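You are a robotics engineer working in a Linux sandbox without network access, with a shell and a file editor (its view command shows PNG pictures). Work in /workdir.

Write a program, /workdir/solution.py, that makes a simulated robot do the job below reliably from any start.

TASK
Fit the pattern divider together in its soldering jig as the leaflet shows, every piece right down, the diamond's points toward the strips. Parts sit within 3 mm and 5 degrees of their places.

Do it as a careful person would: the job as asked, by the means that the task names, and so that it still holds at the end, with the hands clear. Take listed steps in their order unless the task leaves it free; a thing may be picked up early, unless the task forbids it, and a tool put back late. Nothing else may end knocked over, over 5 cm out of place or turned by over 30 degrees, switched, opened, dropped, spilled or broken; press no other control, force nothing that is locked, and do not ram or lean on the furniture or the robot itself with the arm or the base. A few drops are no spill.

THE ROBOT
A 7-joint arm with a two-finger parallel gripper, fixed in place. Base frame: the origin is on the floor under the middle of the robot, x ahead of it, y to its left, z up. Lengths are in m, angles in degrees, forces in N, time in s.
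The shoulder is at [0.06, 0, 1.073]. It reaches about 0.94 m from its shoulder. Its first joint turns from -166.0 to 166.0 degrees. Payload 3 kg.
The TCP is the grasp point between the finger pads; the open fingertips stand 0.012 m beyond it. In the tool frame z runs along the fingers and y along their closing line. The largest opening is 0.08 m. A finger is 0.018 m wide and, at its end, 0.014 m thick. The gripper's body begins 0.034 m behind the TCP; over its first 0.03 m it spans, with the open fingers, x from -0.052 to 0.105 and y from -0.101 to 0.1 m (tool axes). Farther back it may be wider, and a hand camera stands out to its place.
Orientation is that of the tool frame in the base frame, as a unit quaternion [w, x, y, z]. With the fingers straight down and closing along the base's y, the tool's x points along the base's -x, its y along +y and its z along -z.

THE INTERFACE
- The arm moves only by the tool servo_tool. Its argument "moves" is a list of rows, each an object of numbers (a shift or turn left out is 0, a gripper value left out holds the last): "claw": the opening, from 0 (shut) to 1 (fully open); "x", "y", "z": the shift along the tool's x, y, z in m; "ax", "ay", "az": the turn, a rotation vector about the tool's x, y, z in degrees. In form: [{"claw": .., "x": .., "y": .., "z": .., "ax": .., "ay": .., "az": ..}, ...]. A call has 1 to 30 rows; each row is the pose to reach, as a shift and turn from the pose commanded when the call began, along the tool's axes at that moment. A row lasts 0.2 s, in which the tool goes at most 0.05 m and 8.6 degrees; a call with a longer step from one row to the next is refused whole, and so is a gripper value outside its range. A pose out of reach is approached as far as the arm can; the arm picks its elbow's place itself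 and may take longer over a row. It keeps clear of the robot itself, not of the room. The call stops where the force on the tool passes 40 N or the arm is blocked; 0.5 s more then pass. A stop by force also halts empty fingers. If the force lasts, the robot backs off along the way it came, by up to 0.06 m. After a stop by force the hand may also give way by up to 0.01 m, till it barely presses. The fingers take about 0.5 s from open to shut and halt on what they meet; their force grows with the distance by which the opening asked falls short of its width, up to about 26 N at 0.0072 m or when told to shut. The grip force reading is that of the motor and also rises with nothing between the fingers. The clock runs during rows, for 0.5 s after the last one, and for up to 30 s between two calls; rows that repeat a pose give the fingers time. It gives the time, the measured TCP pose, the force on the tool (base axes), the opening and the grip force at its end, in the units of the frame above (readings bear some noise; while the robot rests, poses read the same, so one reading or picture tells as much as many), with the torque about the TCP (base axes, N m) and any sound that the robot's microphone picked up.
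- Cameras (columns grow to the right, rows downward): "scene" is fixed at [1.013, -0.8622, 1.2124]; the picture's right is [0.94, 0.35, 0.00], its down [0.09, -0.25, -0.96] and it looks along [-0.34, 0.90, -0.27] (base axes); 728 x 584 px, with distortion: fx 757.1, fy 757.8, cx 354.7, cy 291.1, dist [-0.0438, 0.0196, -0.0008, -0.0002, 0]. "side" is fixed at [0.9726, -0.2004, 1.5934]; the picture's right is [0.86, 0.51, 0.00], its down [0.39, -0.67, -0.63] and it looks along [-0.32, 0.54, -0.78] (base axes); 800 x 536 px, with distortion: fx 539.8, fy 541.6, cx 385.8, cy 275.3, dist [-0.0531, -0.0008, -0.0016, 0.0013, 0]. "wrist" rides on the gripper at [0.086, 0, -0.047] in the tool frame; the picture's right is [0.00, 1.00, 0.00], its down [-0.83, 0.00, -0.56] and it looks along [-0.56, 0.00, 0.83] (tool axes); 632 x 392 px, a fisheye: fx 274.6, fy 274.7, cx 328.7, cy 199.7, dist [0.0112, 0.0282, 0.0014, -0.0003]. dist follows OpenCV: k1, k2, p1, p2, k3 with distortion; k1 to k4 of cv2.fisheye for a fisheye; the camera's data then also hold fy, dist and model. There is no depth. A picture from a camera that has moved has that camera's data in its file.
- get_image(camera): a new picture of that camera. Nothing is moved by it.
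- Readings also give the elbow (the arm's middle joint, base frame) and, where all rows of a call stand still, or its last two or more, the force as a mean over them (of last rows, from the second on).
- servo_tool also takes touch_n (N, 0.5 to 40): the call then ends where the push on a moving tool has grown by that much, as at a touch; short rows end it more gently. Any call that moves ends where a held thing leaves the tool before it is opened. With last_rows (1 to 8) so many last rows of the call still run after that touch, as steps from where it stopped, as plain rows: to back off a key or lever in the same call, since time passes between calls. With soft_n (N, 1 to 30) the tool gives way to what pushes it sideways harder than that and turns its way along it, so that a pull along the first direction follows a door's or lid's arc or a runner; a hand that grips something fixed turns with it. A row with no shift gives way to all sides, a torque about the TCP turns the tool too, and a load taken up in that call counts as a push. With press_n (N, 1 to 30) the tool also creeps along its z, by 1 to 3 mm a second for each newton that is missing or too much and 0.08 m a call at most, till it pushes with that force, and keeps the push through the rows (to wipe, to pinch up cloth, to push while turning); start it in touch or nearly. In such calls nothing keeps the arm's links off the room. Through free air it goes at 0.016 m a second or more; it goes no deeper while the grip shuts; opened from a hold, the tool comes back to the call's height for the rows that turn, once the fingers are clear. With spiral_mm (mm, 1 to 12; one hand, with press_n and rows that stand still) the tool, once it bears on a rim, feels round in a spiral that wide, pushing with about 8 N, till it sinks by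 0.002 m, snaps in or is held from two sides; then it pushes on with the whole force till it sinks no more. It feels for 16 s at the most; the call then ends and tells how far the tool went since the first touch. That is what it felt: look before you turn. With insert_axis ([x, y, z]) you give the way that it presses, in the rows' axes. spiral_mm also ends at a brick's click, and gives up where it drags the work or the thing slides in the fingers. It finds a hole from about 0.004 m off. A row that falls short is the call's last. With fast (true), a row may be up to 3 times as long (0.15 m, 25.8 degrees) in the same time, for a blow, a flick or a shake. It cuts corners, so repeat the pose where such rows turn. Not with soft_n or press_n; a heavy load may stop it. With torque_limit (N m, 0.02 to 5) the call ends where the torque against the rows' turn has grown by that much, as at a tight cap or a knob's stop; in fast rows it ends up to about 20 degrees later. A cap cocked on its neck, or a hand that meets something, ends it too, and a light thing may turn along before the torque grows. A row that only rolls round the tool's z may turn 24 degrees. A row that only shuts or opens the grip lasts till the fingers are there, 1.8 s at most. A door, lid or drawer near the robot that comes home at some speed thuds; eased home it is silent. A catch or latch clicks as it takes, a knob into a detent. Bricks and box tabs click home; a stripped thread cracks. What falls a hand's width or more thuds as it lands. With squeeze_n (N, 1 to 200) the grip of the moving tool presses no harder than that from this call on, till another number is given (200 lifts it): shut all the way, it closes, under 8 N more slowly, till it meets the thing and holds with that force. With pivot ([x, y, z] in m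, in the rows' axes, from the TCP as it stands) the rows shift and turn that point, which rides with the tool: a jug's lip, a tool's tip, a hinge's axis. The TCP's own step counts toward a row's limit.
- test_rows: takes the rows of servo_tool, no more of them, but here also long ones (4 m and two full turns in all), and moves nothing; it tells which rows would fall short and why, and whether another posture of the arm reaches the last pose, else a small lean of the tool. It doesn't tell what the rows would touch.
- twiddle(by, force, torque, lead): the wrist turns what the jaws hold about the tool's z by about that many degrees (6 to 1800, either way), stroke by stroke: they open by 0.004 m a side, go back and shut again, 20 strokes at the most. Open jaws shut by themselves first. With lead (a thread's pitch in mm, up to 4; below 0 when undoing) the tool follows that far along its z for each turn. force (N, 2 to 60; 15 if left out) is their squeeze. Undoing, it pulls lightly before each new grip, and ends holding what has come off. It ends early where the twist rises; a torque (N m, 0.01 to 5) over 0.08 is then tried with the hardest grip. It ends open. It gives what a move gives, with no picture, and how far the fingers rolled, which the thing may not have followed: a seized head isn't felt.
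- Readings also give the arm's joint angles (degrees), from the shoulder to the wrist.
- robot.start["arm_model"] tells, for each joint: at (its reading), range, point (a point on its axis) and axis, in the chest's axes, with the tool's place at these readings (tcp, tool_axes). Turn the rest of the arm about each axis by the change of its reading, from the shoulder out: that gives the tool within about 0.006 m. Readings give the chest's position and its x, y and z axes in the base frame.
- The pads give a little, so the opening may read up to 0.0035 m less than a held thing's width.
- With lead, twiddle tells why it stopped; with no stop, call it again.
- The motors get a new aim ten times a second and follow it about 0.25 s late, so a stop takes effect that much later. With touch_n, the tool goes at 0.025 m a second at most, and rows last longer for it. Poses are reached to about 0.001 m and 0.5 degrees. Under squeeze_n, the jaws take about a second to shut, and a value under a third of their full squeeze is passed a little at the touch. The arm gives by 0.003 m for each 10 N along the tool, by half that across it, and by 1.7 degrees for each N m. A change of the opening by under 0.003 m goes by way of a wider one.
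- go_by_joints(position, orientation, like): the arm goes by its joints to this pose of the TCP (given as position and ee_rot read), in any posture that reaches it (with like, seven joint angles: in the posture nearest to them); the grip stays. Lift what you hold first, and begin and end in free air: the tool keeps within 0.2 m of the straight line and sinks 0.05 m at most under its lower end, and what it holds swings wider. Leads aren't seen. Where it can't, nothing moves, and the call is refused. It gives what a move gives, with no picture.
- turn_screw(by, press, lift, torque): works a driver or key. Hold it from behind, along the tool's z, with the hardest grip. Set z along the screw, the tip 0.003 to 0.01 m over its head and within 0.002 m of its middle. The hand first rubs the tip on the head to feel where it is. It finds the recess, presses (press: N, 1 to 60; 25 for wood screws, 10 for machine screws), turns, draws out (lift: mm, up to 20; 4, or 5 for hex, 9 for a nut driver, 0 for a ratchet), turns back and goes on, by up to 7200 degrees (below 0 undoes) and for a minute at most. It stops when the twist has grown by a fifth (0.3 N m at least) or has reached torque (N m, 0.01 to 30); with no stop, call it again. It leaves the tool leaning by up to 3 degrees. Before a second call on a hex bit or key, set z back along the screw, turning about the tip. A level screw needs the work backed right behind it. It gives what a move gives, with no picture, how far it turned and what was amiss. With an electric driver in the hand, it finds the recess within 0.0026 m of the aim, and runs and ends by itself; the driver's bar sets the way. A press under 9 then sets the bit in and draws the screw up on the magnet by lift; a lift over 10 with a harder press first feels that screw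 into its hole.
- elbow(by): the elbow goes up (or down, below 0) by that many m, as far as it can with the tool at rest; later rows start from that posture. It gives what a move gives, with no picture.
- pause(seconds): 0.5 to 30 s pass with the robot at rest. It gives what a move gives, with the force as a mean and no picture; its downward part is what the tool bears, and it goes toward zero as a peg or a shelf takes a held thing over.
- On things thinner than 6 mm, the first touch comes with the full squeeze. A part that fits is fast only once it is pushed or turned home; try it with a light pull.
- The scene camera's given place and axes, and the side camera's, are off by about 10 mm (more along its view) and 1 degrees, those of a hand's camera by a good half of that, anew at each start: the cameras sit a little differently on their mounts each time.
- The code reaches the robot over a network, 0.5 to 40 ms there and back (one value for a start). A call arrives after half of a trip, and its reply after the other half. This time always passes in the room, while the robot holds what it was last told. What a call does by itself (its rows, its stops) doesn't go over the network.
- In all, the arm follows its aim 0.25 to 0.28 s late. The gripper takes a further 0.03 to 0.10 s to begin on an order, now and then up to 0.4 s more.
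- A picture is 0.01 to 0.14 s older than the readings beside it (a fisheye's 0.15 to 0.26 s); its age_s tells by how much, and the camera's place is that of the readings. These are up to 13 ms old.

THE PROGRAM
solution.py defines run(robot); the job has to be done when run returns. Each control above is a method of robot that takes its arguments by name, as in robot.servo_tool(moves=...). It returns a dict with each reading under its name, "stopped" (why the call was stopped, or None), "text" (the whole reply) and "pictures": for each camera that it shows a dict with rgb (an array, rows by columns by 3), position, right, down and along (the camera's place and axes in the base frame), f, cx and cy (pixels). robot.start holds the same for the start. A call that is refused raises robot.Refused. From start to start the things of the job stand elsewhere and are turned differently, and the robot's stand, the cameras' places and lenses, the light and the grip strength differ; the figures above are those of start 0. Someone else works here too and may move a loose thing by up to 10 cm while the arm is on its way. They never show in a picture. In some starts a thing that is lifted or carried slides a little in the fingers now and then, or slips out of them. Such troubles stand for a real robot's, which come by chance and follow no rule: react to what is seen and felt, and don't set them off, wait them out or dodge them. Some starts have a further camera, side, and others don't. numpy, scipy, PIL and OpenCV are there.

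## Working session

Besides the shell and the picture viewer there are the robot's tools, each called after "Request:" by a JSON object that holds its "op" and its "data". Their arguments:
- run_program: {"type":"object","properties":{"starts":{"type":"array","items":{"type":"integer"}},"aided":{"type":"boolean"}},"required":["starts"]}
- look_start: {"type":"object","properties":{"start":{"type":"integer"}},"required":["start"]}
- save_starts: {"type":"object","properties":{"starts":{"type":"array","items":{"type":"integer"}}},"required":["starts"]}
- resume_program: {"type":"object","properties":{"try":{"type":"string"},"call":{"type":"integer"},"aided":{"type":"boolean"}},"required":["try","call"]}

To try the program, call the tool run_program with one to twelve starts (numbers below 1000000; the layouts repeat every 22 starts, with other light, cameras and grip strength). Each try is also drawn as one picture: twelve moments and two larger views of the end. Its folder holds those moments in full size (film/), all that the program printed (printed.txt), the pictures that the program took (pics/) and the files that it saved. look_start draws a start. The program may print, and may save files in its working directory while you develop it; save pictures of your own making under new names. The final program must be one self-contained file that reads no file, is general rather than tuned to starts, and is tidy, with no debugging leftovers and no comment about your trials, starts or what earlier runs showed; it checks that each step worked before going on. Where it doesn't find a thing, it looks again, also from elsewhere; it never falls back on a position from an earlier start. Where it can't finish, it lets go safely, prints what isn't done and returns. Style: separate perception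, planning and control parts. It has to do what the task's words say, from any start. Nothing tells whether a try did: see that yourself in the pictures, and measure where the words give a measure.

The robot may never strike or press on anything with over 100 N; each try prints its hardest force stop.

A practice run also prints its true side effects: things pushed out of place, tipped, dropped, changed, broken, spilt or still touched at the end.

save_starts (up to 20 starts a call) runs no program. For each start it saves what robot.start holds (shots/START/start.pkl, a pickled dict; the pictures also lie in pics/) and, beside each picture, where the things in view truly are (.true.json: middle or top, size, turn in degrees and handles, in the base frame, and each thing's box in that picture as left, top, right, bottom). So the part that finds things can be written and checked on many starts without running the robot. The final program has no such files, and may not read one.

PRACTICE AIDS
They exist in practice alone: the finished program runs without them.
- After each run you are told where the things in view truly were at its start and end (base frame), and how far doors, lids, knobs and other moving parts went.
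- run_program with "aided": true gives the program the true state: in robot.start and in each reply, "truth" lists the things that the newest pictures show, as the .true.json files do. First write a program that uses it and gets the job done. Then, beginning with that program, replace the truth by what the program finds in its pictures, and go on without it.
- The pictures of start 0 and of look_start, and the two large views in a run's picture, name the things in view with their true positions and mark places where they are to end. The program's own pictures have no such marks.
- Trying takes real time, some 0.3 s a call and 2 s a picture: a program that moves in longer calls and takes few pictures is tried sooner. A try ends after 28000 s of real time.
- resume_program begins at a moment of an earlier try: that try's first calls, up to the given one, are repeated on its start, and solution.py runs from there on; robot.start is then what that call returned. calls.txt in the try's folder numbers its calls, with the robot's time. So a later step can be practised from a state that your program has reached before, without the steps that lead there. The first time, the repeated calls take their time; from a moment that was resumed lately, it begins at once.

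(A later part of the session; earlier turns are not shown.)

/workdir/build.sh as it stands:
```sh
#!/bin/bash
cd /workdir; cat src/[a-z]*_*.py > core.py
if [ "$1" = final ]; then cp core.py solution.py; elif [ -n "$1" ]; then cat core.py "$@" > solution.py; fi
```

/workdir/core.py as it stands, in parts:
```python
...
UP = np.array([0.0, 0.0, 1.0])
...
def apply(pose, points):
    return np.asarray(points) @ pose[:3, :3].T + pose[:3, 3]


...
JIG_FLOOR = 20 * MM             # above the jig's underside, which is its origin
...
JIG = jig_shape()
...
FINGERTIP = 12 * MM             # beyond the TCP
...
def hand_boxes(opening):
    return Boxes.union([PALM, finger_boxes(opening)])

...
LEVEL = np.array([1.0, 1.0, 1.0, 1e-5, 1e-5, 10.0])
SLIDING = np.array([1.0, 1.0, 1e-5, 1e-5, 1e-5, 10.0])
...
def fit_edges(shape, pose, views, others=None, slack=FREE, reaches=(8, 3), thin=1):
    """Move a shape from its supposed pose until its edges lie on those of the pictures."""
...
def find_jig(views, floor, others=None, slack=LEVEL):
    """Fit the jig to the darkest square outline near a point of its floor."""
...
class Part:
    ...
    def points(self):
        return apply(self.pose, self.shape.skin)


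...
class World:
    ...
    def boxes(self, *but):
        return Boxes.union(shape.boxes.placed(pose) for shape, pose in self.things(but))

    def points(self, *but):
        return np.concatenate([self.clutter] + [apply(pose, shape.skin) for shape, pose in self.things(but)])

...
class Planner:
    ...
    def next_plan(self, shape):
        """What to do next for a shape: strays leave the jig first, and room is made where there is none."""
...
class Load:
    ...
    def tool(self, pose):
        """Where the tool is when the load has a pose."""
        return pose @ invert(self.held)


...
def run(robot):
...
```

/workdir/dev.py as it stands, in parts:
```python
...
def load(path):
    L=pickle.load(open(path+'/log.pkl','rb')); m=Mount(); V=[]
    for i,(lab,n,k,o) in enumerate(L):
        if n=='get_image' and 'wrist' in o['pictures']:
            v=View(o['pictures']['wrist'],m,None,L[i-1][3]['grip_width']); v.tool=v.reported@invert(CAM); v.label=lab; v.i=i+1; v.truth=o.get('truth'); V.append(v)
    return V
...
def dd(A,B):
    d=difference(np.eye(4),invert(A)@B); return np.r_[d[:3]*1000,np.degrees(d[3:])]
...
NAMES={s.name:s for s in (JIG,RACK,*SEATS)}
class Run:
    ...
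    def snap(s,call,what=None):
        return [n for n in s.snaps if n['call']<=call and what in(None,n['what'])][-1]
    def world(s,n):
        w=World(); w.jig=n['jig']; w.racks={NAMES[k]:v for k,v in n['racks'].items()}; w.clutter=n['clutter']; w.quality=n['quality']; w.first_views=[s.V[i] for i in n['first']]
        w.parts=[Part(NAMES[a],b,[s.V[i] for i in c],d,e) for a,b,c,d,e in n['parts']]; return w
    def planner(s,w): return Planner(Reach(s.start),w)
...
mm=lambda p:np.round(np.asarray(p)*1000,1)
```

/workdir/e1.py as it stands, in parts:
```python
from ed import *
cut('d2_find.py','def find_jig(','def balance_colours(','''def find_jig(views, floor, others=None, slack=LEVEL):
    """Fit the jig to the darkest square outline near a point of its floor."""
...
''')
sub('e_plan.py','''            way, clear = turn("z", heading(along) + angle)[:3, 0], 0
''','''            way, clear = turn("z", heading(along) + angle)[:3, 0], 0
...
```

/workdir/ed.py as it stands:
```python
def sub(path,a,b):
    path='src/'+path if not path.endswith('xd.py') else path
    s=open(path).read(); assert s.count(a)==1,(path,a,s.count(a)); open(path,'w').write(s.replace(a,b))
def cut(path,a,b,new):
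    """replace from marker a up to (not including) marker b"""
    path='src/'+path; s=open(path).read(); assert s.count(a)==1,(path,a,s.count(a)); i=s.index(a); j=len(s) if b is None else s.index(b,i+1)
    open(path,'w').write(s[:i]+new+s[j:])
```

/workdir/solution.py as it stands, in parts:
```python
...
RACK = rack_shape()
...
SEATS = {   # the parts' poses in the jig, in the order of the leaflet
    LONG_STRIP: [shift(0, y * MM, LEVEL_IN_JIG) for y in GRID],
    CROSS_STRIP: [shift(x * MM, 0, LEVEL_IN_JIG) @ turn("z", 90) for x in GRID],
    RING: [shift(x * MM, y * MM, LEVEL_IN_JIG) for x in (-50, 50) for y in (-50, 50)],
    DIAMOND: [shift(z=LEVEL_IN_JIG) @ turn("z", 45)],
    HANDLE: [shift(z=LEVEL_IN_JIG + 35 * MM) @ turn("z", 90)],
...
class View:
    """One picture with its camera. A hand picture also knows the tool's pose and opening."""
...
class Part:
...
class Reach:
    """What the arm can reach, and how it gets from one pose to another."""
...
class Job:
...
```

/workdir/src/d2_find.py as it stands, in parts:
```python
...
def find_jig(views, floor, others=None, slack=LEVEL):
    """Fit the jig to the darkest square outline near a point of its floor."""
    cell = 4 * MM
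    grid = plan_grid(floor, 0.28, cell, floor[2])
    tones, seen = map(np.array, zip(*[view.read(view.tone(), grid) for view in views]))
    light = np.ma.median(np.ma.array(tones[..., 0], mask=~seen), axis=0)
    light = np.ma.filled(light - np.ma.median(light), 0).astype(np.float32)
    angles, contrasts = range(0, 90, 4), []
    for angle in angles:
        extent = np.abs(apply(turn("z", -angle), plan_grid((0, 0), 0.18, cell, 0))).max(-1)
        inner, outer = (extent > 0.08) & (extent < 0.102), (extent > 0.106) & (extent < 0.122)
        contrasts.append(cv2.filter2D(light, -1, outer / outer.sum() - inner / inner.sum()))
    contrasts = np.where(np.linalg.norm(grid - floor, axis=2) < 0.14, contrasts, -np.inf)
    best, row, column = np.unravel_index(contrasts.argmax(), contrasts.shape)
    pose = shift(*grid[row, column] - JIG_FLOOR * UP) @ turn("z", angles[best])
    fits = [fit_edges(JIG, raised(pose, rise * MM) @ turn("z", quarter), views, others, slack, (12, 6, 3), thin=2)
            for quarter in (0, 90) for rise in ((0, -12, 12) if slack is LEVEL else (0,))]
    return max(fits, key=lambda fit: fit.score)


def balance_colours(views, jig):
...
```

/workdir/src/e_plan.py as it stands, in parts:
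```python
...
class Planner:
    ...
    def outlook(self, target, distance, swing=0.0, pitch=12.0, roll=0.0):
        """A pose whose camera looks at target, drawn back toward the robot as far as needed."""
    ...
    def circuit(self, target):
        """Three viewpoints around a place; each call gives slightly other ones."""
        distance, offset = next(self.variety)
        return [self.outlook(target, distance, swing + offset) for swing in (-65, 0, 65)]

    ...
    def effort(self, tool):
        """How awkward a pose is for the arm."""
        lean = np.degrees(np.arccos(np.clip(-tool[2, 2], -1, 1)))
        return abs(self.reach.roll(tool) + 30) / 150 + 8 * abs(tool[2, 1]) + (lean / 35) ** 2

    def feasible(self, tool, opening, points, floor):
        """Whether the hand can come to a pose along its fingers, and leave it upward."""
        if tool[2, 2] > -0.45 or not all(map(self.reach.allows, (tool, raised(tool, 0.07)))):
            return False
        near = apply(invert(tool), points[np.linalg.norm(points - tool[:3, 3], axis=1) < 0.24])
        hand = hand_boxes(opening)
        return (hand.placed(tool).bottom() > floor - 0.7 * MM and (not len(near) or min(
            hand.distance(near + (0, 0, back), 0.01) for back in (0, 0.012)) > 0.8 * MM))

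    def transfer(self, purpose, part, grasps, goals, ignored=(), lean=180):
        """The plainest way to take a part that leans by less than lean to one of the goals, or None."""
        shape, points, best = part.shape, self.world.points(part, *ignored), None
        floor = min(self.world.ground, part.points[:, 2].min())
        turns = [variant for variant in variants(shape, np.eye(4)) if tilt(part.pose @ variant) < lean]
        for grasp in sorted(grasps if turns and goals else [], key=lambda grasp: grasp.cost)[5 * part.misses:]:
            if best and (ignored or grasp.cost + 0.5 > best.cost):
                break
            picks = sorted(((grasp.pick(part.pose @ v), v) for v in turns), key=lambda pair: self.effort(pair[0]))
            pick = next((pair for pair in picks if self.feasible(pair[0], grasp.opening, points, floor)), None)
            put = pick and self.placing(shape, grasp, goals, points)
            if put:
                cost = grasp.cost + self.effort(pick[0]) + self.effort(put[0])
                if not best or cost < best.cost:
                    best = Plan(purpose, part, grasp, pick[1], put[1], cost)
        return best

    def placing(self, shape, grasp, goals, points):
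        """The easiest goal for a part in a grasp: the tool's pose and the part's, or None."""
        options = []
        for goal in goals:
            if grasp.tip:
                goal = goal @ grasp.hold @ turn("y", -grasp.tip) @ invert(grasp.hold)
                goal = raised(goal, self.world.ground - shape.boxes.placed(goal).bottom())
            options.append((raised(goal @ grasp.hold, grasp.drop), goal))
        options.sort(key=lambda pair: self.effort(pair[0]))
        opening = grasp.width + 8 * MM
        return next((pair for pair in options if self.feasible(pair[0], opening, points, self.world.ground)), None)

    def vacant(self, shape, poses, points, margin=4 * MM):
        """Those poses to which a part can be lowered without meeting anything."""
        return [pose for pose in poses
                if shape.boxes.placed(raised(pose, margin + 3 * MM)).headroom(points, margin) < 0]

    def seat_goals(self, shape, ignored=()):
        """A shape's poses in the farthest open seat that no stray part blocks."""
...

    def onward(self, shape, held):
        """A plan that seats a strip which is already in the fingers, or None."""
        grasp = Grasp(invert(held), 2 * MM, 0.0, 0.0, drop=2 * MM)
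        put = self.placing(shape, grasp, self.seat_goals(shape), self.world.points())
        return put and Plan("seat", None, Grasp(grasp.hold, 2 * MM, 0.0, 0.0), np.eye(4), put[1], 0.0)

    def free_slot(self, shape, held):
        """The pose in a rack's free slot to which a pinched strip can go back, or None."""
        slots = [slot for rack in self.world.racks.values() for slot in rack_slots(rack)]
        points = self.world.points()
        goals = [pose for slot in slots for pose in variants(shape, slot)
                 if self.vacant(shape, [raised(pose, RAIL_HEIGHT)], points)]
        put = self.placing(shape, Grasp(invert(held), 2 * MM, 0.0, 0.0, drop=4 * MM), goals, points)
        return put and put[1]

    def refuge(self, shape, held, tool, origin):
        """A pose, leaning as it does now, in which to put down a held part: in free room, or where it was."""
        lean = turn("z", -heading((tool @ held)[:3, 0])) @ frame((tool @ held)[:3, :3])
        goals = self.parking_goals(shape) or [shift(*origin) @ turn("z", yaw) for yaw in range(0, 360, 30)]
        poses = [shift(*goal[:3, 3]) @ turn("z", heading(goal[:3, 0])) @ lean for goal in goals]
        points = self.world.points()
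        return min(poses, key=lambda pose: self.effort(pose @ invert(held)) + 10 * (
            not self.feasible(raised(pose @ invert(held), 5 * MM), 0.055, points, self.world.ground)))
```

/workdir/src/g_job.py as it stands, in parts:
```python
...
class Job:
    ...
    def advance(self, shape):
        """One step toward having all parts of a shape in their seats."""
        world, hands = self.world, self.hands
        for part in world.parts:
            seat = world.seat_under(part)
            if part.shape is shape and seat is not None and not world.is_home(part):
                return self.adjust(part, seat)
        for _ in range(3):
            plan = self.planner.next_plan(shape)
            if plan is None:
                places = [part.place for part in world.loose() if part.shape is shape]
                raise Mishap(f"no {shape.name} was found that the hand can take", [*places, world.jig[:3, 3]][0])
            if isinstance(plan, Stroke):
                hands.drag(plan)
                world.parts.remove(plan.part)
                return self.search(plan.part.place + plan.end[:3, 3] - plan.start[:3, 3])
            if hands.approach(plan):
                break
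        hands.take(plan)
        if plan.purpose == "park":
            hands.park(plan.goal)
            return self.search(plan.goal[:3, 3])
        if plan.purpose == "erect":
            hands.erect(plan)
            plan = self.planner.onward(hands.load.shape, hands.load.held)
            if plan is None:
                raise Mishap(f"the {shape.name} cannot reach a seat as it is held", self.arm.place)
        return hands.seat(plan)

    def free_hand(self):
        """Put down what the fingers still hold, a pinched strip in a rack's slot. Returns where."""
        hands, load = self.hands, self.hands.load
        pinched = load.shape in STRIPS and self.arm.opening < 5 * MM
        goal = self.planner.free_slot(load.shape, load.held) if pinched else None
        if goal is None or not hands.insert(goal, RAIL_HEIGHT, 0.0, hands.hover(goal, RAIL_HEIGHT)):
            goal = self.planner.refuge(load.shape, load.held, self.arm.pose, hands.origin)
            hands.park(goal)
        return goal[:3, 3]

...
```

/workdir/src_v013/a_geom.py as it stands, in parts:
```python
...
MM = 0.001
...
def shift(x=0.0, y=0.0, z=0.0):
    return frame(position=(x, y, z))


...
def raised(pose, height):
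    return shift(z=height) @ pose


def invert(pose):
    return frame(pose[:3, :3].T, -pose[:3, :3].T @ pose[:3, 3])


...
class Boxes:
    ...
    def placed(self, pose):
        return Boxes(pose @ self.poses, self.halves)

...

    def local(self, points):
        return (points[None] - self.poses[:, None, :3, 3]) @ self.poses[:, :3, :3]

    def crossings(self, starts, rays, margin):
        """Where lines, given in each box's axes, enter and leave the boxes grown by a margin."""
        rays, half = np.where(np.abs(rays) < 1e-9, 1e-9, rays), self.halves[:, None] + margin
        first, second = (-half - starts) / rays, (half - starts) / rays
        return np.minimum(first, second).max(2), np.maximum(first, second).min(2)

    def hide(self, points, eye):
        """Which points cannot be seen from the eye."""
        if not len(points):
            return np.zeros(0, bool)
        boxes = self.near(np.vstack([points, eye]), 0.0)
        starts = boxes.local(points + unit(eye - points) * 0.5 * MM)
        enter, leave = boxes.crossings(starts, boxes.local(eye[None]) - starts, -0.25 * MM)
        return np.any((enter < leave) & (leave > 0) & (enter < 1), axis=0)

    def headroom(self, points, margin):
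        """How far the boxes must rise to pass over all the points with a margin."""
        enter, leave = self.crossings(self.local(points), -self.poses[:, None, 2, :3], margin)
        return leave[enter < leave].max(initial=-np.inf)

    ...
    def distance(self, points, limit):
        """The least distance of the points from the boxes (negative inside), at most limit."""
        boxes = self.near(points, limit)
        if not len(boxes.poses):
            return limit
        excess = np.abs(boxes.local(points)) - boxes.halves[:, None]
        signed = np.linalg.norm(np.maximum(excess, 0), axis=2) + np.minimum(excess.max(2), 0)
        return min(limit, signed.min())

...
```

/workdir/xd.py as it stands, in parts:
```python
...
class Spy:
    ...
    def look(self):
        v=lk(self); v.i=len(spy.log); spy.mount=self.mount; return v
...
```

```bash
cd /workdir && cat > t24.py <<'EOF'
from dev import *
R=Run('013_start6')
for call in (204,220,337):
    n=R.snap(call,'update'); w=R.world(n); V=[R.V[i] for i in n['views']]; J=w.jig
    for d in((.025,0,0),(0,.05,0),(.06,-.06,0)):
        floor=apply(J,JIG_FLOOR*UP)+d
        f=find_jig(V,floor,None,SLIDING); print(call,d,round(f.score,2),dd(J,f.pose), round(fit_edges(JIG,J,V,None,SLIDING,(3,)).score,2))
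EOF
python3 t24.py; cat > t25.py <<'EOF'
from dev import *
import cProfile,pstats
R=Run('013_start8'); n=R.snap(127,'plan'); w=R.world(n); P=R.planner(w)
cProfile.run("P.next_plan(NAMES[n['shape']])",'p.out'); pstats.Stats('p.out').sort_stats('cumtime').print_stats(22)
EOF
python3 t25.py | tail -30 | cut -c1-150
```

```text
204 (0.025, 0, 0) 0.35 [ 9.906  0.046 -0.     0.     0.    -0.157] 0.55
204 (0, 0.05, 0) 0.37 [10.222  0.043 -0.     0.     0.    -0.235] 0.55
204 (0.06, -0.06, 0) 0.43 [ 8.423  0.054 -0.001  0.     0.     0.02 ] 0.55
220 (0.025, 0, 0) 0.38 [ 9.45  -0.023 -0.001  0.     0.    -0.041] 0.57
220 (0, 0.05, 0) 0.4 [ 9.275 -0.026 -0.001  0.     0.    -0.017] 0.57
220 (0.06, -0.06, 0) 0.38 [ 9.514 -0.031 -0.001  0.     0.    -0.039] 0.57
337 (0.025, 0, 0) 0.57 [ 0.37   0.059 -0.     0.     0.     0.059] 0.57
337 (0, 0.05, 0) 0.44 [ 5.723  0.049 -0.     0.    -0.     0.105] 0.57
337 (0.06, -0.06, 0) 0.57 [ 0.366  0.057 -0.     0.     0.     0.058] 0.57
         2184261 function calls (2174993 primitive calls) in 34.343 seconds

   Ordered by: cumulative time
   List reduced from 156 to 22 due to restriction <22>

   ncalls  tottime  percall  cumtime  percall filename:lineno(function)
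        1    0.000    0.000   34.352   34.352 {built-in method builtins.exec}
        1    0.000    0.000   34.352   34.352 <string>:1(<module>)
        1    0.000    0.000   34.352   34.352 /workdir/core.py:1533(next_plan)
        1    0.000    0.000   34.003   34.003 /workdir/core.py:1445(clearing)
        8    0.007    0.001   28.002    3.500 /workdir/core.py:1424(for_part)
       17    0.018    0.001   25.894    1.523 /workdir/core.py:1342(transfer)
     2320    0.423    0.000   25.177    0.011 /workdir/core.py:1333(feasible)
     1160    0.005    0.000   24.855    0.021 {built-in method builtins.next}
     1160    0.020    0.000   24.646    0.021 /workdir/core.py:1351(<genexpr>)
3679/1323    0.022    0.000   23.354    0.018 {built-in method builtins.min}
     3534    0.867    0.000   23.341    0.007 /workdir/core.py:1339(<genexpr>)
     2388    2.629    0.001   22.550    0.009 /workdir/core.py:145(distance)
    38758   17.075    0.000   17.075    0.000 {method 'reduce' of 'numpy.ufunc' objects}
     6006    0.024    0.000   10.493    0.002 {method 'max' of 'numpy.ndarray' objects}
        9    0.108    0.012    6.339    0.704 /workdir/core.py:1371(vacant)
        1    0.001    0.001    6.303    6.303 /workdir/core.py:1385(parking_goals)
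      160    0.073    0.000    6.227    0.039 /workdir/core.py:133(headroom)
      160    1.851    0.012    5.436    0.034 /workdir/core.py:118(crossings)
     2548    4.863    0.002    4.863    0.002 /workdir/core.py:115(local)
     6371    0.020    0.000    2.493    0.000 {method 'min' of 'numpy.ndarray' objects}
```

```bash
cd /workdir && cat > e2.py <<'EOF'
from ed import *
cut('a_geom.py','    def local(self, points):','    def hide(','''    def local(self, points):
        """The points in each box's axes, as boxes by axes by points."""
        turns = self.poses[:, :3, :3].transpose(0, 2, 1)
        return turns @ points.T - turns @ self.poses[:, :3, 3:]

    def crossings(self, starts, rays, margin):
        """Where lines, given in each box's axes, enter and leave the boxes grown by a margin."""
        rays, half = np.where(np.abs(rays) < 1e-9, 1e-9, rays), self.halves[..., None] + margin
        first, second = (-half - starts) / rays, (half - starts) / rays
        return np.minimum(first, second).max(1), np.maximum(first, second).min(1)

''')
sub('a_geom.py','-self.poses[:, None, 2, :3], margin)','-self.poses[:, 2, :3, None], margin)')
sub('a_geom.py','''        excess = np.abs(boxes.local(points)) - boxes.halves[:, None]
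        signed = np.linalg.norm(np.maximum(excess, 0), axis=2) + np.minimum(excess.max(2), 0)
''','''        excess = np.abs(boxes.local(points)) - boxes.halves[..., None]
        signed = np.linalg.norm(np.maximum(excess, 0), axis=1) + np.minimum(excess.max(1), 0)
''')
sub('e_plan.py','''        near = apply(invert(tool), points[np.linalg.norm(points - tool[:3, 3], axis=1) < 0.24])
        hand = hand_boxes(opening)
''','''        hand, near = hand_boxes(opening), apply(invert(tool), points)
        near = near[(near[:, 2] < FINGERTIP + MM) & (np.abs(near[:, 0]) < 0.115) & (np.abs(near[:, 1]) < 0.115)]
''')
sub('d2_find.py','''            for quarter in (0, 90) for rise in ((0, -12, 12) if slack is LEVEL else (0,))]
    return max''','''            for quarter in (0, 90) for rise in ((0, -12, 12) if slack is LEVEL else (0,))]
    pose = max(fits, key=lambda fit: fit.score).pose
    fits += [fit_edges(JIG, pose @ shift(x * MM), views, others, slack, (6, 3), thin=2) for x in (-9, -4, 4, 9)]
    return max''')
sub('e_plan.py','''        return [pose for pose in poses
                if shape.boxes.placed(raised(pose, margin + 3 * MM)).headroom(points, margin) < 0]''',
'''        tree, radius = cKDTree(points[:, :2]), np.linalg.norm(shape.skin, axis=1).max() + 2 * margin
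        return [pose for pose in poses if shape.boxes.placed(raised(pose, margin + 3 * MM)).headroom(
            points[tree.query_ball_point(pose[:2, 3], radius)], margin) < 0]''')
EOF
python3 e2.py && ./build.sh xd.py && time python3 t22.py; time python3 t16.py 1 5 8
```

```text
013_start1 191 stroke [687.4 319.6 763.4] [-73.7 -73.4   0. ] 0.0 0.40479111671447754
013_start8 127 ('park', 'ring', array([380.2, 464.5, 761.9]), array([655.3, 178. , 761.8]), np.float64(0.05306482800704304)) 4.206568002700806
013_start8 150 ('erect', 'long strip', array([569.3, 397.9, 777.2]), array([408.2, 508.1, 760.3]), np.float64(26.256083028941696)) 0.7416996955871582
013_start8 111 ('park', 'ring', array([380.2, 464.5, 761.9]), array([655.3, 178. , 761.8]), np.float64(0.05306482800704304)) 3.143580198287964
013_start6 124 True True [] [] [(np.True_, np.float64(0.3)), (np.True_, np.float64(0.3)), (np.True_, np.float64(0.3))] 2
013_start6 204 True True [] [] [(np.True_, np.float64(0.3)), (np.True_, np.float64(0.3)), (np.True_, np.float64(0.3))] 2
013_start6 220 True True [] [] [(np.True_, np.float64(0.4)), (np.True_, np.float64(0.4)), (np.True_, np.float64(0.4))] 2
013_start6 319 True True [] [] [(np.True_, np.float64(0.4)), (np.True_, np.float64(0.4)), (np.True_, np.float64(0.4))] 3
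013_start6 337 True True [('cross strip', array([0.861, 3.493, 1.13 , 0.026]))] [] [(np.True_, np.float64(0.4)), (np.True_, np.float64(0.4)), (np.True_, np.float64(0.4))] 2
013_start6 363 True True [] [] [(np.True_, np.float64(0.3)), (np.True_, np.float64(0.3)), (np.True_, np.float64(0.3))] 2
013_start6 388 True True [] [] [(np.True_, np.float64(0.6)), (np.True_, np.float64(0.6)), (np.True_, np.float64(0.6))] 2
013_start6 419 True True [] [] [(np.True_, np.float64(0.5)), (np.True_, np.float64(0.5)), (np.True_, np.float64(0.5))] 2
013_start6 446 True True [('cross strip', array([ 3.063, 12.484,  0.69 ,  0.217]))] [] [(np.True_, np.float64(0.5)), (np.True_, np.float64(0.5)), (np.True_, np.float64(0.5))] 3
013_start7 115 True True [] [] [(np.True_, np.float64(0.3)), (np.True_, np.float64(0.3)), (np.True_, np.float64(0.3))] 1
013_start7 230 True True [] [] [(np.True_, np.float64(0.1)), (np.True_, np.float64(0.1)), (np.True_, np.float64(0.1))] 1
013_start7 317 True True [] [] [(np.True_, np.float64(0.1)), (np.True_, np.float64(0.1)), (np.True_, np.float64(0.1))] 2
013_start7 363 True True [('diamond', array([1.423, 0.005, 0.003, 3.316]))] [] [(np.True_, np.float64(0.0)), (np.True_, np.float64(0.0)), (np.True_, np.float64(0.0))] 2
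013_start7 388 True True [('diamond', array([1.616, 0.001, 0.002, 3.267]))] [] [(np.True_, np.float64(0.2)), (np.True_, np.float64(0.2)), (np.True_, np.float64(0.2))] 2
1 18 0.73 [] r d0.8 a1 r0 | r d1.0 a1 r0 | r d0.8 a1 r0 | l d1.2 a0 r0 | l d1.3 a0 r0 | l d1.3 a0 r0 | l d1.1 a0 r0 | h d0.8 a0 r0 | r d0.8 a1 r0 | d d1.0 a1 r1 | c d1.2 a0 r2 | c d1.2 a0 r0 | c d1.3 a0 r0 | c d1.2 a0 r0
5 20 0.73 [] r d1.5 a9 r0 | r d0.3 a0 r0 | r d1.0 a1 r0 | l d0.9 a0 r2 | l d0.8 a0 r1 | l d0.9 a0 r1 | l d1.0 a0 r1 | h d3.5 a1 r1 | d d1.3 a1 r1 | r d1.3 a0 r0 | c d1.2 a0 r4 | c d1.0 a0 r1 | c d0.9 a0 r0 | c d0.8 a0 r0
8 17 0.78 [] r d0.7 a0 r0 | r d1.3 a1 r0 | r d1.3 a0 r0 | l d1.5 a0 r1 | l d1.4 a0 r1 | l d1.3 a0 r0 | l d1.5 a0 r0 | h d1.8 a1 r3 | d d1.8 a0 r0 | r d2.0 a1 r0 | c d1.4 a0 r0 | c d1.6 a0 r1 | c d1.4 a0 r0 | c d1.5 a0 r1
real	0m39.773s
user	0m37.377s
sys	0m2.559s

real	0m56.930s
user	0m56.806s
sys	0m0.823s
```

```bash
cd /workdir && cat > e3.py <<'EOF'
from ed import *
sub('e_plan.py','''        return [self.outlook(target, distance, swing + offset) for swing in (-65, 0, 65)]''','''        return [self.outlook(target, distance, swing + offset, pitch) for swing, pitch in ((-65, 4), (0, 14), (65, 4))]''')
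sub('e_plan.py','put = pick and self.placing(shape, grasp, goals, points)','put = pick and self.placing(shape, grasp, goals, points, part.place)')
sub('e_plan.py','''    def placing(self, shape, grasp, goals, points):
        """The easiest goal for a part in a grasp: the tool's pose and the part's, or None."""''','''    def placing(self, shape, grasp, goals, points, origin):
        """The easiest near goal for a part in a grasp: the tool's pose and the part's, or None."""''')
sub('e_plan.py','options.sort(key=lambda pair: self.effort(pair[0]))','options.sort(key=lambda pair: self.effort(pair[0]) + 3 * np.linalg.norm(pair[1][:3, 3] - origin))')
sub('e_plan.py','''    def onward(self, shape, held):''','''    def onward(self, shape, held, origin):''')
sub('e_plan.py','self.seat_goals(shape), self.world.points())\n','self.seat_goals(shape), self.world.points(), origin)\n')
sub('e_plan.py','def free_slot(self, shape, held):','def free_slot(self, shape, held, origin):')
sub('e_plan.py','drop=4 * MM), goals, points)','drop=4 * MM), goals, points, origin)')
sub('e_plan.py','def refuge(self, shape, held, tool, origin):','def refuge(self, shape, held, tool, opening, origin):')
sub('e_plan.py','5 * MM), 0.055, points','5 * MM), opening, points')
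sub('g_job.py','onward(hands.load.shape, hands.load.held)','onward(hands.load.shape, hands.load.held, self.arm.place)')
sub('g_job.py','free_slot(load.shape, load.held)','free_slot(load.shape, load.held, hands.origin)')
sub('g_job.py','self.arm.pose, hands.origin)','self.arm.pose, self.arm.opening + 0.014, hands.origin)')
EOF
python3 e3.py && ./build.sh xd.py && python3 -c "import solution"; tail -25 runs/013_start1/log.txt; ls runs | tail; grep -n "" runs/013_start1/calls.txt | sed -n 185,195p | cut -c1-150
```

```text
218 next_plan None cross strip
227 update [574.2 387.7 749. ] missing [] 0.4s
227 next_plan None cross strip
236 update [574.2 387.7 749. ] missing [] 0.6s
236 next_plan None cross strip
245 update [574.2 387.7 749. ] missing [] 0.7s
245 next_plan None cross strip
254 update [574.2 387.7 749. ] missing [] 0.4s
254 next_plan None cross strip
263 update [574.2 387.7 749. ] missing [] 0.7s
263 next_plan None cross strip
272 update [574.2 387.7 749. ] missing [] 0.5s
272 next_plan None cross strip
281 update [574.2 387.7 749. ] missing [] 0.4s
281 next_plan None cross strip
290 update [574.2 387.7 749. ] missing [] 0.5s
290 next_plan None cross strip
299 update [574.2 387.7 749. ] missing [] 0.5s
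299 next_plan None cross strip
308 update [574.2 387.7 749. ] missing [] 0.5s
308 next_plan None cross strip
317 update [574.2 387.7 749. ] missing [] 0.5s
317 next_plan None cross strip
326 update [574.2 387.7 749. ] missing [] 0.5s
326 next_plan None cross strip
012_start0
012_start3
013_start1
013_start2
013_start4
013_start5
013_start6
013_start7
013_start8
013_start9
185:185 295.0 s get_image
186:186 296.5 s servo_tool
187:187 297.4 s servo_tool
188:188 298.4 s servo_tool
189:189 302.2 s servo_tool
190:190 303.6 s servo_tool
191:191 304.7 s servo_tool
192:192 312.3 s servo_tool
193:193 313.5 s pause
194:194 313.5 s get_image
195:195 316.3 s servo_tool
```

```bash
cd /workdir && cat > mkres.py <<'EOF'
# usage: mkres.py RUN CALL  -> solution.py that resumes with the world snapshot at/before CALL
from dev import *
import sys,base64,zlib
R=Run(sys.argv[1]); n=R.snap(int(sys.argv[2]),sys.argv[3] if len(sys.argv)>3 else None)
pics={}
for i in n['first']:
    v=R.V[i]; p=dict(R.log[i-1][3]['pictures']['wrist']); p['rgb']=cv2.imencode('.jpg',v.rgb,[cv2.IMWRITE_JPEG_QUALITY,93])[1].tobytes(); pics[i]=(p,v.tool,v.opening)
d=dict(n=n,bias=R.bias,pics=pics,start={k:R.start[k] for k in('arm_model','chest position','chest axes')})
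blob=base64.b85encode(zlib.compress(pickle.dumps(d))).decode()
open('xr.py','w').write('''
import base64,zlib
RES=pickle.loads(zlib.decompress(base64.b85decode(%r)))
_ri=Reach.__init__
Reach.__init__=lambda s,start:_ri(s,RES['start'])
def _survey(self):
    n,w=RES['n'],self.world; N={s.name:s for s in(JIG,RACK,*SEATS)}
    self.arm.bias=RES['bias']; self.arm.mount.error,self.arm.mount.grey=n['error'],n['grey']
    w.jig,w.racks,w.clutter,w.quality=n['jig'],{N[k]:v for k,v in n['racks'].items()},n['clutter'],n['quality']
    w.parts=[Part(N[a],b,[]) for a,b,c,d,e in n['parts']]
    for i,(p,tool,op) in RES['pics'].items():
        p['rgb']=cv2.imdecode(np.frombuffer(p['rgb'],'u1'),1); v=View(p,self.arm.mount,tool,op); v.i=-i; w.first_views.append(v)
    self.arm.reply=self.robot.pause(seconds=.5); self.arm.look()
Job.survey=_survey
'''%blob)
print('snapshot at',n['call'],n['what'],[(a,mm(b[:3,3]).tolist()) for a,b,*_ in n['parts']],len(blob))
EOF
python3 mkres.py 013_start1 191 plan && ./build.sh xd.py xr.py && python3 -c "import solution" && sed -n 1,200p runs/013_start1/log.txt | grep -n -E "^1[5-9][0-9] " | tail -20
```

```text
snapshot at 191 plan [('handle', [820.1, 155.9, 779.8]), ('ring', [535.8, 165.8, 758.5]), ('diamond', [692.8, 82.5, 761.8]), ('ring', [353.1, 349.1, 758.7]), ('ring', [324.1, 532.0, 761.8]), ('ring', [221.9, 535.3, 761.2]), ('long strip', [521.1, 334.6, 782.0]), ('long strip', [627.5, 441.2, 781.5]), ('long strip', [556.9, 370.0, 782.3]), ('long strip', [592.3, 405.6, 781.8]), ('cross strip', [520.7, 440.6, 781.5]), ('cross strip', [627.6, 334.7, 781.7]), ('cross strip', [686.7, 320.2, 750.4]), ('cross strip', [556.5, 405.4, 782.0])] 770982
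34:152 feel insert 4 T [0.7 0.5 3.1] [0.7 0.2 0.6] [ 7. -6. -3.]
35:154 next_plan seat cross strip [778.4 254.2 761.9] tilt 0 cost 3.7 hold [ 0.  0. 13.] lean 0 roll 4 j7 -25 0.7s
36:157 confirm True cross strip [778.8 254.1 761.9] 1.30 1.23 0.99 742 
37:161 take w 1.8
38:164 MISHAP in seat the cross strip is not in the fingers [611.5 370.4 842. ]
39:173 adopt cross strip [686.7 320.2 750.4] tilt 85 1.10 1.05 0.99
40:173 update [611.5 370.4 842. ] missing [] 2.8s
41:173 next_plan seat cross strip [807.9 224.5 761.9] tilt 0 cost 3.7 hold [ 0.  0. 13.] lean 0 roll 4 j7 -27 1.0s
42:177 confirm True cross strip [808.6 224.3 761.9] 1.26 1.19 0.99 748 
43:181 take w 1.5
44:185 in_hand [ 0.3  0.2  0.4 -0.4  0.9 -0. ]
45:189 feel insert 4 T [0.7 0.2 4. ] [ 0.1  0.4 -0.2] [-3.  3.  2.]
46:191 next_plan None cross strip
```

Request:
{"op": "resume_program", "data": {"try": "013_start1", "call": 191}}

```text
start 1: the program ran to its end; ended at 1296 s after 563 calls; force stops 0; side effects: none; picture: runs/014_start1/film.png
truly, at the start (base frame, m): soldering jig middle [0.573, 0.389, 0.765], turned -45.0 degrees; long brass strip middle [0.477, 0.647, 0.762], turned -45.0 degrees; tinned cross strip middle [0.718, 0.315, 0.762], turned 45.0 degrees; copper ring middle [0.221, 0.536, 0.762], turned 180.0 degrees; long brass strip middle [0.448, 0.617, 0.762], turned -45.0 degrees; tinned cross strip middle [0.747, 0.285, 0.762], turned 45.0 degrees; copper ring middle [0.322, 0.533, 0.762], turned 128.0 degrees; long brass strip middle [0.418, 0.588, 0.762], turned -45.0 degrees; tinned cross strip middle [0.777, 0.255, 0.762], turned 45.0 degrees; copper ring middle [0.351, 0.35, 0.759], turned 47.0 degrees; long brass strip middle [0.388, 0.558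, 0.762], turned -45.0 degrees; tinned cross strip middle [0.807, 0.226, 0.762], turned 45.0 degrees; copper ring middle [0.535, 0.167, 0.759], turned 107.0 degrees; copper diamond middle [0.692, 0.083, 0.762], turned 140.0 degrees; bridge handle middle [0.819, 0.157, 0.78], turned -45.0 degrees
truly, at the end (base frame, m): soldering jig middle [0.576, 0.386, 0.765], turned -45.0 degrees; long brass strip middle [0.594, 0.403, 0.782], turned -45.0 degrees; tinned cross strip middle [0.523, 0.439, 0.782], turned 45.0 degrees; copper ring middle [0.224, 0.534, 0.762], turned 180.0 degrees; long brass strip middle [0.559, 0.368, 0.782], turned -45.0 degrees; tinned cross strip middle [0.629, 0.332, 0.782], turned 45.0 degrees; copper ring middle [0.469, 0.633, 0.762], turned 111.0 degrees; long brass strip middle [0.523, 0.333, 0.782], turned -45.0 degrees; tinned cross strip middle [0.722, 0.355, 0.75], turned 42.0 degrees; copper ring middle [0.352, 0.349, 0.758], turned 44.0 degrees; long brass strip middle [0.629, 0.438, 0.782], turned -45.0 degrees; tinned cross strip middle [0.559, 0.404, 0.782], turned 45.0 degrees; copper ring middle [0.535, 0.165, 0.759], turned 103.0 degrees; copper diamond middle [0.693, 0.08, 0.762], turned 140.0 degrees; bridge handle middle [0.821, 0.153, 0.78], turned -45.0 degrees; divider leaflet middle [0.774, 0.653, 0.873], turned -37.0 degrees
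Mishap: the cross strip is not in the fingers.
Mishap: the cross strip is not in the fingers.
Mishap: the cross strip is not in the fingers.
Mishap: the cross strip is not in the fingers.
Mishap: the cross strip is not in the fingers.
Mishap: the cross strip is not in the fingers.
Mishap: the cross strip is not in the fingers.
Mishap: the cross strip is not in the fingers.
Mishap: the cross strip is not in the fingers.
Mishap: the cross strip is not in the fingers.
Mishap: the cross strip is not felt where it was seen.
Mishap: no cross strip was found that the hand can take.
Mishap: no cross strip was found that the hand can take.
Mishap: no cross strip was found that the hand can take.
Mishap: the cross strip is no longer where it was.
Mishap: the cross strip is no longer where it was.
Mishap: the cross strip is no longer where it was.
Stopped: too many steps went wrong.
Not fitted: 1 of 4 cross strip pieces.
Not fitted: 4 of 4 ring pieces.
Not fitted: 1 of 1 diamond pieces.
Not fitted: 1 of 1 handle pieces.
```

```bash
cd /workdir && cat runs/014_start1/log.txt | cut -c1-200
```

```text
3 survey q 0.70 jig [574.2 387.7 749. ] 134.9 bias [-1.3  0.9  0. ] mount [ 2.  -0.2  7.8 -0.2 -0.1  0.7] clutter 26 814.0 0s
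12 update [574.2 387.7 749. ] missing [] 0.5s
12 next_plan stroke cross strip [686.3 320.5 750.3] tilt 88 by [-73.7 -73.4   0. ] lean 0 0.3s
15 feel drag 3 T [-0.6  0.6 12. ] [-0.2 -1.1  0.8] [ 0. -3.  0.]
29 adopt cross strip [617.1 250.3 750.5] tilt 89 1.10 1.09 1.00
29 update [612.7 247.  750.3] missing [] 3.5s
29 next_plan stroke cross strip [617.1 250.3 750.5] tilt 89 by [100.2 103.5   0. ] lean 0 1.4s
32 feel drag 3 T [-0.   1.2 11.8] [ 0.5 -0.1  0.5] [1. 1. 3.]
46 adopt cross strip [713.  347.7 749.8] tilt 92 1.09 1.09 0.99
46 update [717.3 353.7 750.5] missing [] 3.9s
46 next_plan stroke cross strip [713.  347.7 749.8] tilt 92 by [17. 17.  0.] lean 0 1.4s
49 feel drag 3 T [-1.5  0.3 12.6] [-0.4  0.3  1.3] [ 3. -2.  2.]
63 adopt cross strip [728.6 362.9 750.1] tilt 91 1.09 1.10 0.99
63 update [729.9 364.7 749.8] missing [] 4.0s
63 next_plan park ring [324.1 532.  761.8] tilt 0 cost 0.1 hold [ 0.  0. 15.] lean 0 roll 0 j7 -28 3.3s
66 confirm True ring [323.7 532.4 761.8] 1.11 1.12 0.81 572 
70 take w 45.1
74 feel set_down 3 T [-0.   2.4  7.8] [-1.2 -0.7  0.3] [ 3.  0. -1.]
85 adopt ring [466.  634.7 762. ] tilt 0 1.02 1.00 0.66
85 update [465.6 632.3 762. ] missing [] 0.6s
85 next_plan erect cross strip [728.6 362.9 750.1] tilt 91 cost 27.1 hold [ 36.  -12.6   0. ] lean 90 roll 0 j7 -16 0.4s
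89 confirm True cross strip [728.6 363.  749.9] 1.09 1.07 0.99 2525 
92 feel take 3 T [0.8 0.4 2.6] [0.3 1.  0.3] [1. 2. 0.]
93 take w 25.1
95 MISHAP in set_down the cross strip is not in the fingers [754.6 388.8 796.7]
105 adopt cross strip [730.7 362.2 756.3] tilt 119 1.10 1.14 0.99
105 update [754.6 388.8 796.7] missing [] 3.5s
105 next_plan stroke cross strip [730.7 362.2 756.3] tilt 119 by [-12.5 -10.    0. ] lean 0 0.3s
108 feel drag 3 T [-0.8  0.1 13.9] [-0.3  1.5  0.3] [3. 0. 1.]
122 adopt cross strip [719.9 352.3 755.9] tilt 117 1.12 1.14 0.98
122 update [718.2 352.2 756.3] missing [] 2.9s
122 next_plan stroke cross strip [719.9 352.3 755.9] tilt 117 by [-11.5 -11.1   0. ] lean 0 1.3s
125 feel drag 3 T [ 0.   0.4 14.1] [0.2 0.3 1.3] [ 4. -1.  0.]
139 adopt cross strip [717.5 351.8 750.1] tilt 92 1.11 1.15 0.99
139 update [708.4 341.2 755.9] missing [] 3.1s
139 next_plan stroke cross strip [717.5 351.8 750.1] tilt 92 by [-14.8  -6.1   0. ] lean 0 1.8s
142 feel drag 3 T [-0.7  1.  12.1] [-0.7  0.5  0.5] [-5. -2. -1.]
156 adopt cross strip [705.5 346.3 750.5] tilt 90 1.05 1.08 0.99
156 update [702.7 345.8 750.1] missing [] 3.1s
156 next_plan stroke cross strip [705.5 346.3 750.5] tilt 90 by [17.  16.9  0. ] lean 0 2.3s
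159 feel drag 3 T [ 0.1  1.7 11.9] [-1.9  0.6  1.1] [ 1.  0. -3.]
173 update [722.5 363.2 750.5] missing ['cross strip'] 4.8s
182 update [574.2 387.7 749. ] missing ['cross strip'] 3.3s
192 adopt cross strip [720.8 359.2 750.2] tilt 93 1.04 1.07 0.99
192 update [724.7 188.1 749. ] missing [] 3.6s
192 next_plan erect cross strip [720.8 359.2 750.2] tilt 93 cost 27.8 hold [-36.   12.6   0. ] lean 90 roll 0 j7 -196 0.5s
197 confirm True cross strip [720.7 358.9 749.9] 1.05 1.05 0.99 1826 
200 feel take 3 T [0.1 0.1 3.8] [-0.8 -0.2  1.3] [0. 3. 3.]
201 MISHAP in take the cross strip is not in the fingers [747. 385. 765.]
212 adopt cross strip [723.5 357.3 750.1] tilt 91 1.09 1.13 0.99
212 update [747. 385. 765.] missing [] 2.7s
212 next_plan erect cross strip [723.5 357.3 750.1] tilt 91 cost 27.6 hold [-36.   12.6   0. ] lean 90 roll 0 j7 -193 0.6s
216 confirm True cross strip [723.5 357.3 749.8] 1.13 1.14 0.99 2433 
219 feel take 3 T [ 0.4 -0.2  2.7] [-0.6  1.2  0.8] [ 4.  6. -2.]
220 take w 25.0
222 MISHAP in set_down the cross strip is not in the fingers [749.8 382.7 794.5]
233 adopt cross strip [726.  358.7 749.9] tilt 92 1.08 1.13 0.99
233 update [749.8 382.7 794.5] missing [] 2.3s
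233 next_plan erect cross strip [726.  358.7 749.9] tilt 92 cost 27.6 hold [-36.   12.6   0. ] lean 90 roll 0 j7 -193 0.5s
237 confirm True cross strip [725.9 358.7 749.9] 1.12 1.13 0.99 2589 
240 feel take 3 T [0.  0.1 3.1] [ 0.  -0.7  0.5] [3. 1. 1.]
241 take w 25.0
243 MISHAP in set_down the cross strip is not in the fingers [756.1 382.9 792.3]
254 adopt cross strip [728.8 359.9 756.2] tilt 117 1.05 1.11 0.99
254 update [756.1 382.9 792.3] missing [] 2.9s
254 next_plan stroke cross strip [728.8 359.9 756.2] tilt 117 by [-18.4 -15.4   0. ] lean 0 1.8s
257 feel drag 3 T [ 1.7  0.9 14.1] [0.3 0.5 1.2] [ 1. -3.  1.]
271 adopt cross strip [720.6 353.9 750.2] tilt 91 1.10 1.14 0.99
271 update [710.4 344.5 756.2] missing [] 3.8s
271 next_plan erect cross strip [720.6 353.9 750.2] tilt 91 cost 29.4 hold [-36.   12.6   0. ] lean 90 roll 0 j7 -193 0.6s
275 confirm True cross strip [720.5 353.7 750.1] 1.11 1.11 0.99 2532 
278 feel take 3 T [-0.9 -0.6  2.6] [-0.4 -0.3 -0.1] [ 0.  2. -2.]
279 take w 25.3
281 MISHAP in set_down the cross strip is not in the fingers [745.  377.5 794.7]
292 adopt cross strip [720.7 352.5 755.9] tilt 117 1.11 1.13 0.98
292 update [745.  377.5 794.7] missing [] 2.2s
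292 next_plan stroke cross strip [720.7 352.5 755.9] tilt 117 by [-12.2 -10.4   0. ] lean 0 1.3s
295 feel drag 3 T [-0.7  0.2 13.7] [-1.   0.2  0.6] [ 0. -1.  1.]
309 adopt cross strip [719.2 351.1 749.9] tilt 93 1.10 1.13 0.99
309 update [708.5 342.1 755.9] missing [] 3.1s
309 next_plan stroke cross strip [719.2 351.1 749.9] tilt 93 by [ -0.4 -24.    0. ] lean 0 1.6s
312 feel drag 3 T [ 1.8  0.5 12.3] [ 0.1 -0.5  1.2] [-4.  1.  0.]
325 adopt cross strip [717.3 348.7 750. ] tilt 92 1.09 1.15 0.99
325 update [718.8 327.1 749.9] missing [] 2.5s
325 next_plan erect cross strip [717.3 348.7 750. ] tilt 92 cost 31.7 hold [ 56.  -13.6   0. ] lean 90 roll 0 j7 -17 0.7s
329 confirm True cross strip [717.1 349.  749.9] 1.10 1.12 0.99 2370 
332 feel take 3 T [ 0.9 -0.7  2.8] [-0.4 -0.1 -0.1] [-1. -2. -1.]
333 take w 25.3
335 MISHAP in set_down the cross strip is not in the fingers [760.2 389.9 823.1]
345 adopt cross strip [720.4 358.5 750.2] tilt 89 1.10 1.19 0.99
345 update [760.2 389.9 823.1] missing [] 2.4s
345 next_plan stroke cross strip [720.4 358.5 750.2] tilt 89 by [-16.5 -17.4   0. ] lean 0 1.4s
348 feel drag 3 T [-1.1  0.8 12.2] [-0.4 -0.7  0.7] [0. 2. 1.]
362 adopt cross strip [709.8 345.7 750. ] tilt 88 1.04 1.10 1.00
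362 update [703.9 341.1 750.2] missing [] 2.6s
362 next_plan stroke cross strip [709.8 345.7 750. ] tilt 88 by [16.4 17.6  0. ] lean 0 1.7s
365 feel drag 3 T [-0.5 -0.4 12.4] [-0.3 -0.8 -0.3] [-3.  2.  3.]
379 adopt cross strip [723.6 359.9 750.1] tilt 90 1.11 1.13 0.99
379 update [726.1 363.3 750. ] missing [] 2.2s
379 next_plan erect cross strip [723.6 359.9 750.1] tilt 90 cost 26.5 hold [36.  12.6  0. ] lean 90 roll 0 j7 -18 0.3s
383 confirm True cross strip [723.4 360.1 750. ] 1.08 1.10 0.99 2628 
386 feel take 3 T [ 0.2 -0.7  2.6] [-0.4 -0.3 -0.1] [ 0.  2. -2.]
387 take w 25.0
389 MISHAP in set_down the cross strip is not in the fingers [748.7 385.7 794.9]
399 adopt cross strip [727.1 360.  750.1] tilt 89 1.07 1.12 0.99
399 update [748.7 385.7 794.9] missing [] 2.0s
399 next_plan erect cross strip [727.1 360.  750.1] tilt 89 cost 28.2 hold [-36.  -12.6   0. ] lean 90 roll 0 j7 -193 0.6s
403 confirm True cross strip [727.  360.  749.9] 1.12 1.14 0.99 2413 
406 feel take 3 T [-0.2 -0.3  3.2] [0.2 0.  0.2] [-1.  3.  2.]
407 take w 25.1
409 MISHAP in set_down the cross strip is not in the fingers [753.9 383.2 790. ]
420 adopt cross strip [730.  359.5 756.3] tilt 61 1.11 1.11 0.99
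420 update [753.9 383.2 790. ] missing [] 2.9s
420 next_plan stroke cross strip [730.  359.5 756.3] tilt 61 by [-18.6 -15.2   0. ] lean 0 0.2s
423 feel drag 3 T [ 0.9 -1.  14.7] [-0.4  0.7  0.2] [-3. -3.  3.]
437 adopt cross strip [719.1 356.2 750.1] tilt 89 1.08 1.13 0.99
437 update [711.4 344.3 756.3] missing [] 3.1s
437 next_plan erect cross strip [719.1 356.2 750.1] tilt 89 cost 28.1 hold [-36.  -12.6   0. ] lean 90 roll 0 j7 -195 0.7s
441 confirm True cross strip [719.2 356.1 749.9] 1.12 1.14 0.99 2401 
444 feel take 3 T [ 0.9 -0.8  2.8] [ 0.  -0.1  0.4] [2. 2. 2.]
445 take w 25.1
447 MISHAP in set_down the cross strip is not in the fingers [746.3 380.9 795. ]
458 adopt cross strip [721.5 356.3 750.3] tilt 88 1.08 1.16 0.99
458 update [746.3 380.9 795. ] missing [] 2.3s
458 next_plan erect cross strip [721.5 356.3 750.3] tilt 88 cost 28.3 hold [-36.  -12.6   0. ] lean 90 roll 0 j7 -194 0.5s
462 confirm True cross strip [721.5 356.3 750. ] 1.11 1.16 0.99 2552 
465 feel take 3 T [ 0.1 -0.9  3.5] [0.8 0.6 0.6] [ 4.  4. -2.]
466 MISHAP in take the cross strip is not in the fingers [748.  379.1 765.1]
477 adopt cross strip [640.5 451.2 789.2] tilt 23 0.80 0.78 0.90
477 update [748.  379.1 765.1] missing [] 3.4s
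477 next_plan stroke cross strip [640.5 451.2 789.2] tilt 23 by [-56.2  56.9   0. ] lean 0 18.3s
479 feel drag 3 - [-0.7  1.9  0.5] [-1.   0.3 -0.1] [ 0. -3.  1.]
480 MISHAP in drag the cross strip is not felt where it was seen [640.5 451.2 789.2]
490 move_jig [577.2 384.9 749. ] 134.74310849969808
490 confirm False cross strip [640.  450.1 793.7] 0.63 0.95 0.95 1629 
490 update [640.5 451.2 789.2] missing ['cross strip'] 3.6s
500 adopt cross strip [616.6 635.6 760.6] tilt 36 0.97 0.83 0.83
500 update [640.5 451.2 789.2] missing [] 2.6s
500 next_plan None cross strip
509 confirm True cross strip [615.7 638.8 762.1] 0.78 0.78 0.73 1307 
509 update [616.6 635.6 760.6] missing [] 0.1s
509 next_plan None cross strip
518 update [615.7 638.8 762.1] missing [] 0.1s
518 next_plan None cross strip
527 confirm True cross strip [617.4 641.7 759. ] 0.74 0.74 0.81 1457 
527 update [615.6 638.7 762.2] missing [] 0.1s
527 next_plan seat cross strip [617.4 641.7 759. ] tilt 24 cost 5.3 hold [ 0.  0. 13.] lean 0 roll 0 j7 -94 0.3s
531 confirm False cross strip [617.4 641.7 759. ] 0.27 0.14 0.60 752 
531 MISHAP in approach the cross strip is no longer where it was [617.4 641.7 759. ]
542 adopt cross strip [629.2 629.3 761.7] tilt 26 0.92 0.91 0.75
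542 update [617.4 641.7 759. ] missing [] 2.5s
542 next_plan seat cross strip [629.2 629.3 761.7] tilt 26 cost 7.8 hold [10.   0.  14.1] lean 8 roll 0 j7 -91 0.6s
546 confirm False cross strip [629.2 629.3 761.7] 0.48 0.83 0.51 810 
546 MISHAP in approach the cross strip is no longer where it was [629.2 629.3 761.7]
557 adopt cross strip [717.  565.  762.4] tilt 24 0.93 0.75 0.86
557 update [629.2 629.3 761.7] missing [] 2.3s
557 next_plan seat cross strip [717.  565.  762.4] tilt 24 cost 7.4 hold [ 0.  0. 15.] lean 16 roll 0 j7 -97 0.3s
561 confirm False cross strip [717.  565.  762.4] 0.59 1.09 0.51 808 
561 MISHAP in approach the cross strip is no longer where it was [717.  565.  762.4]
```

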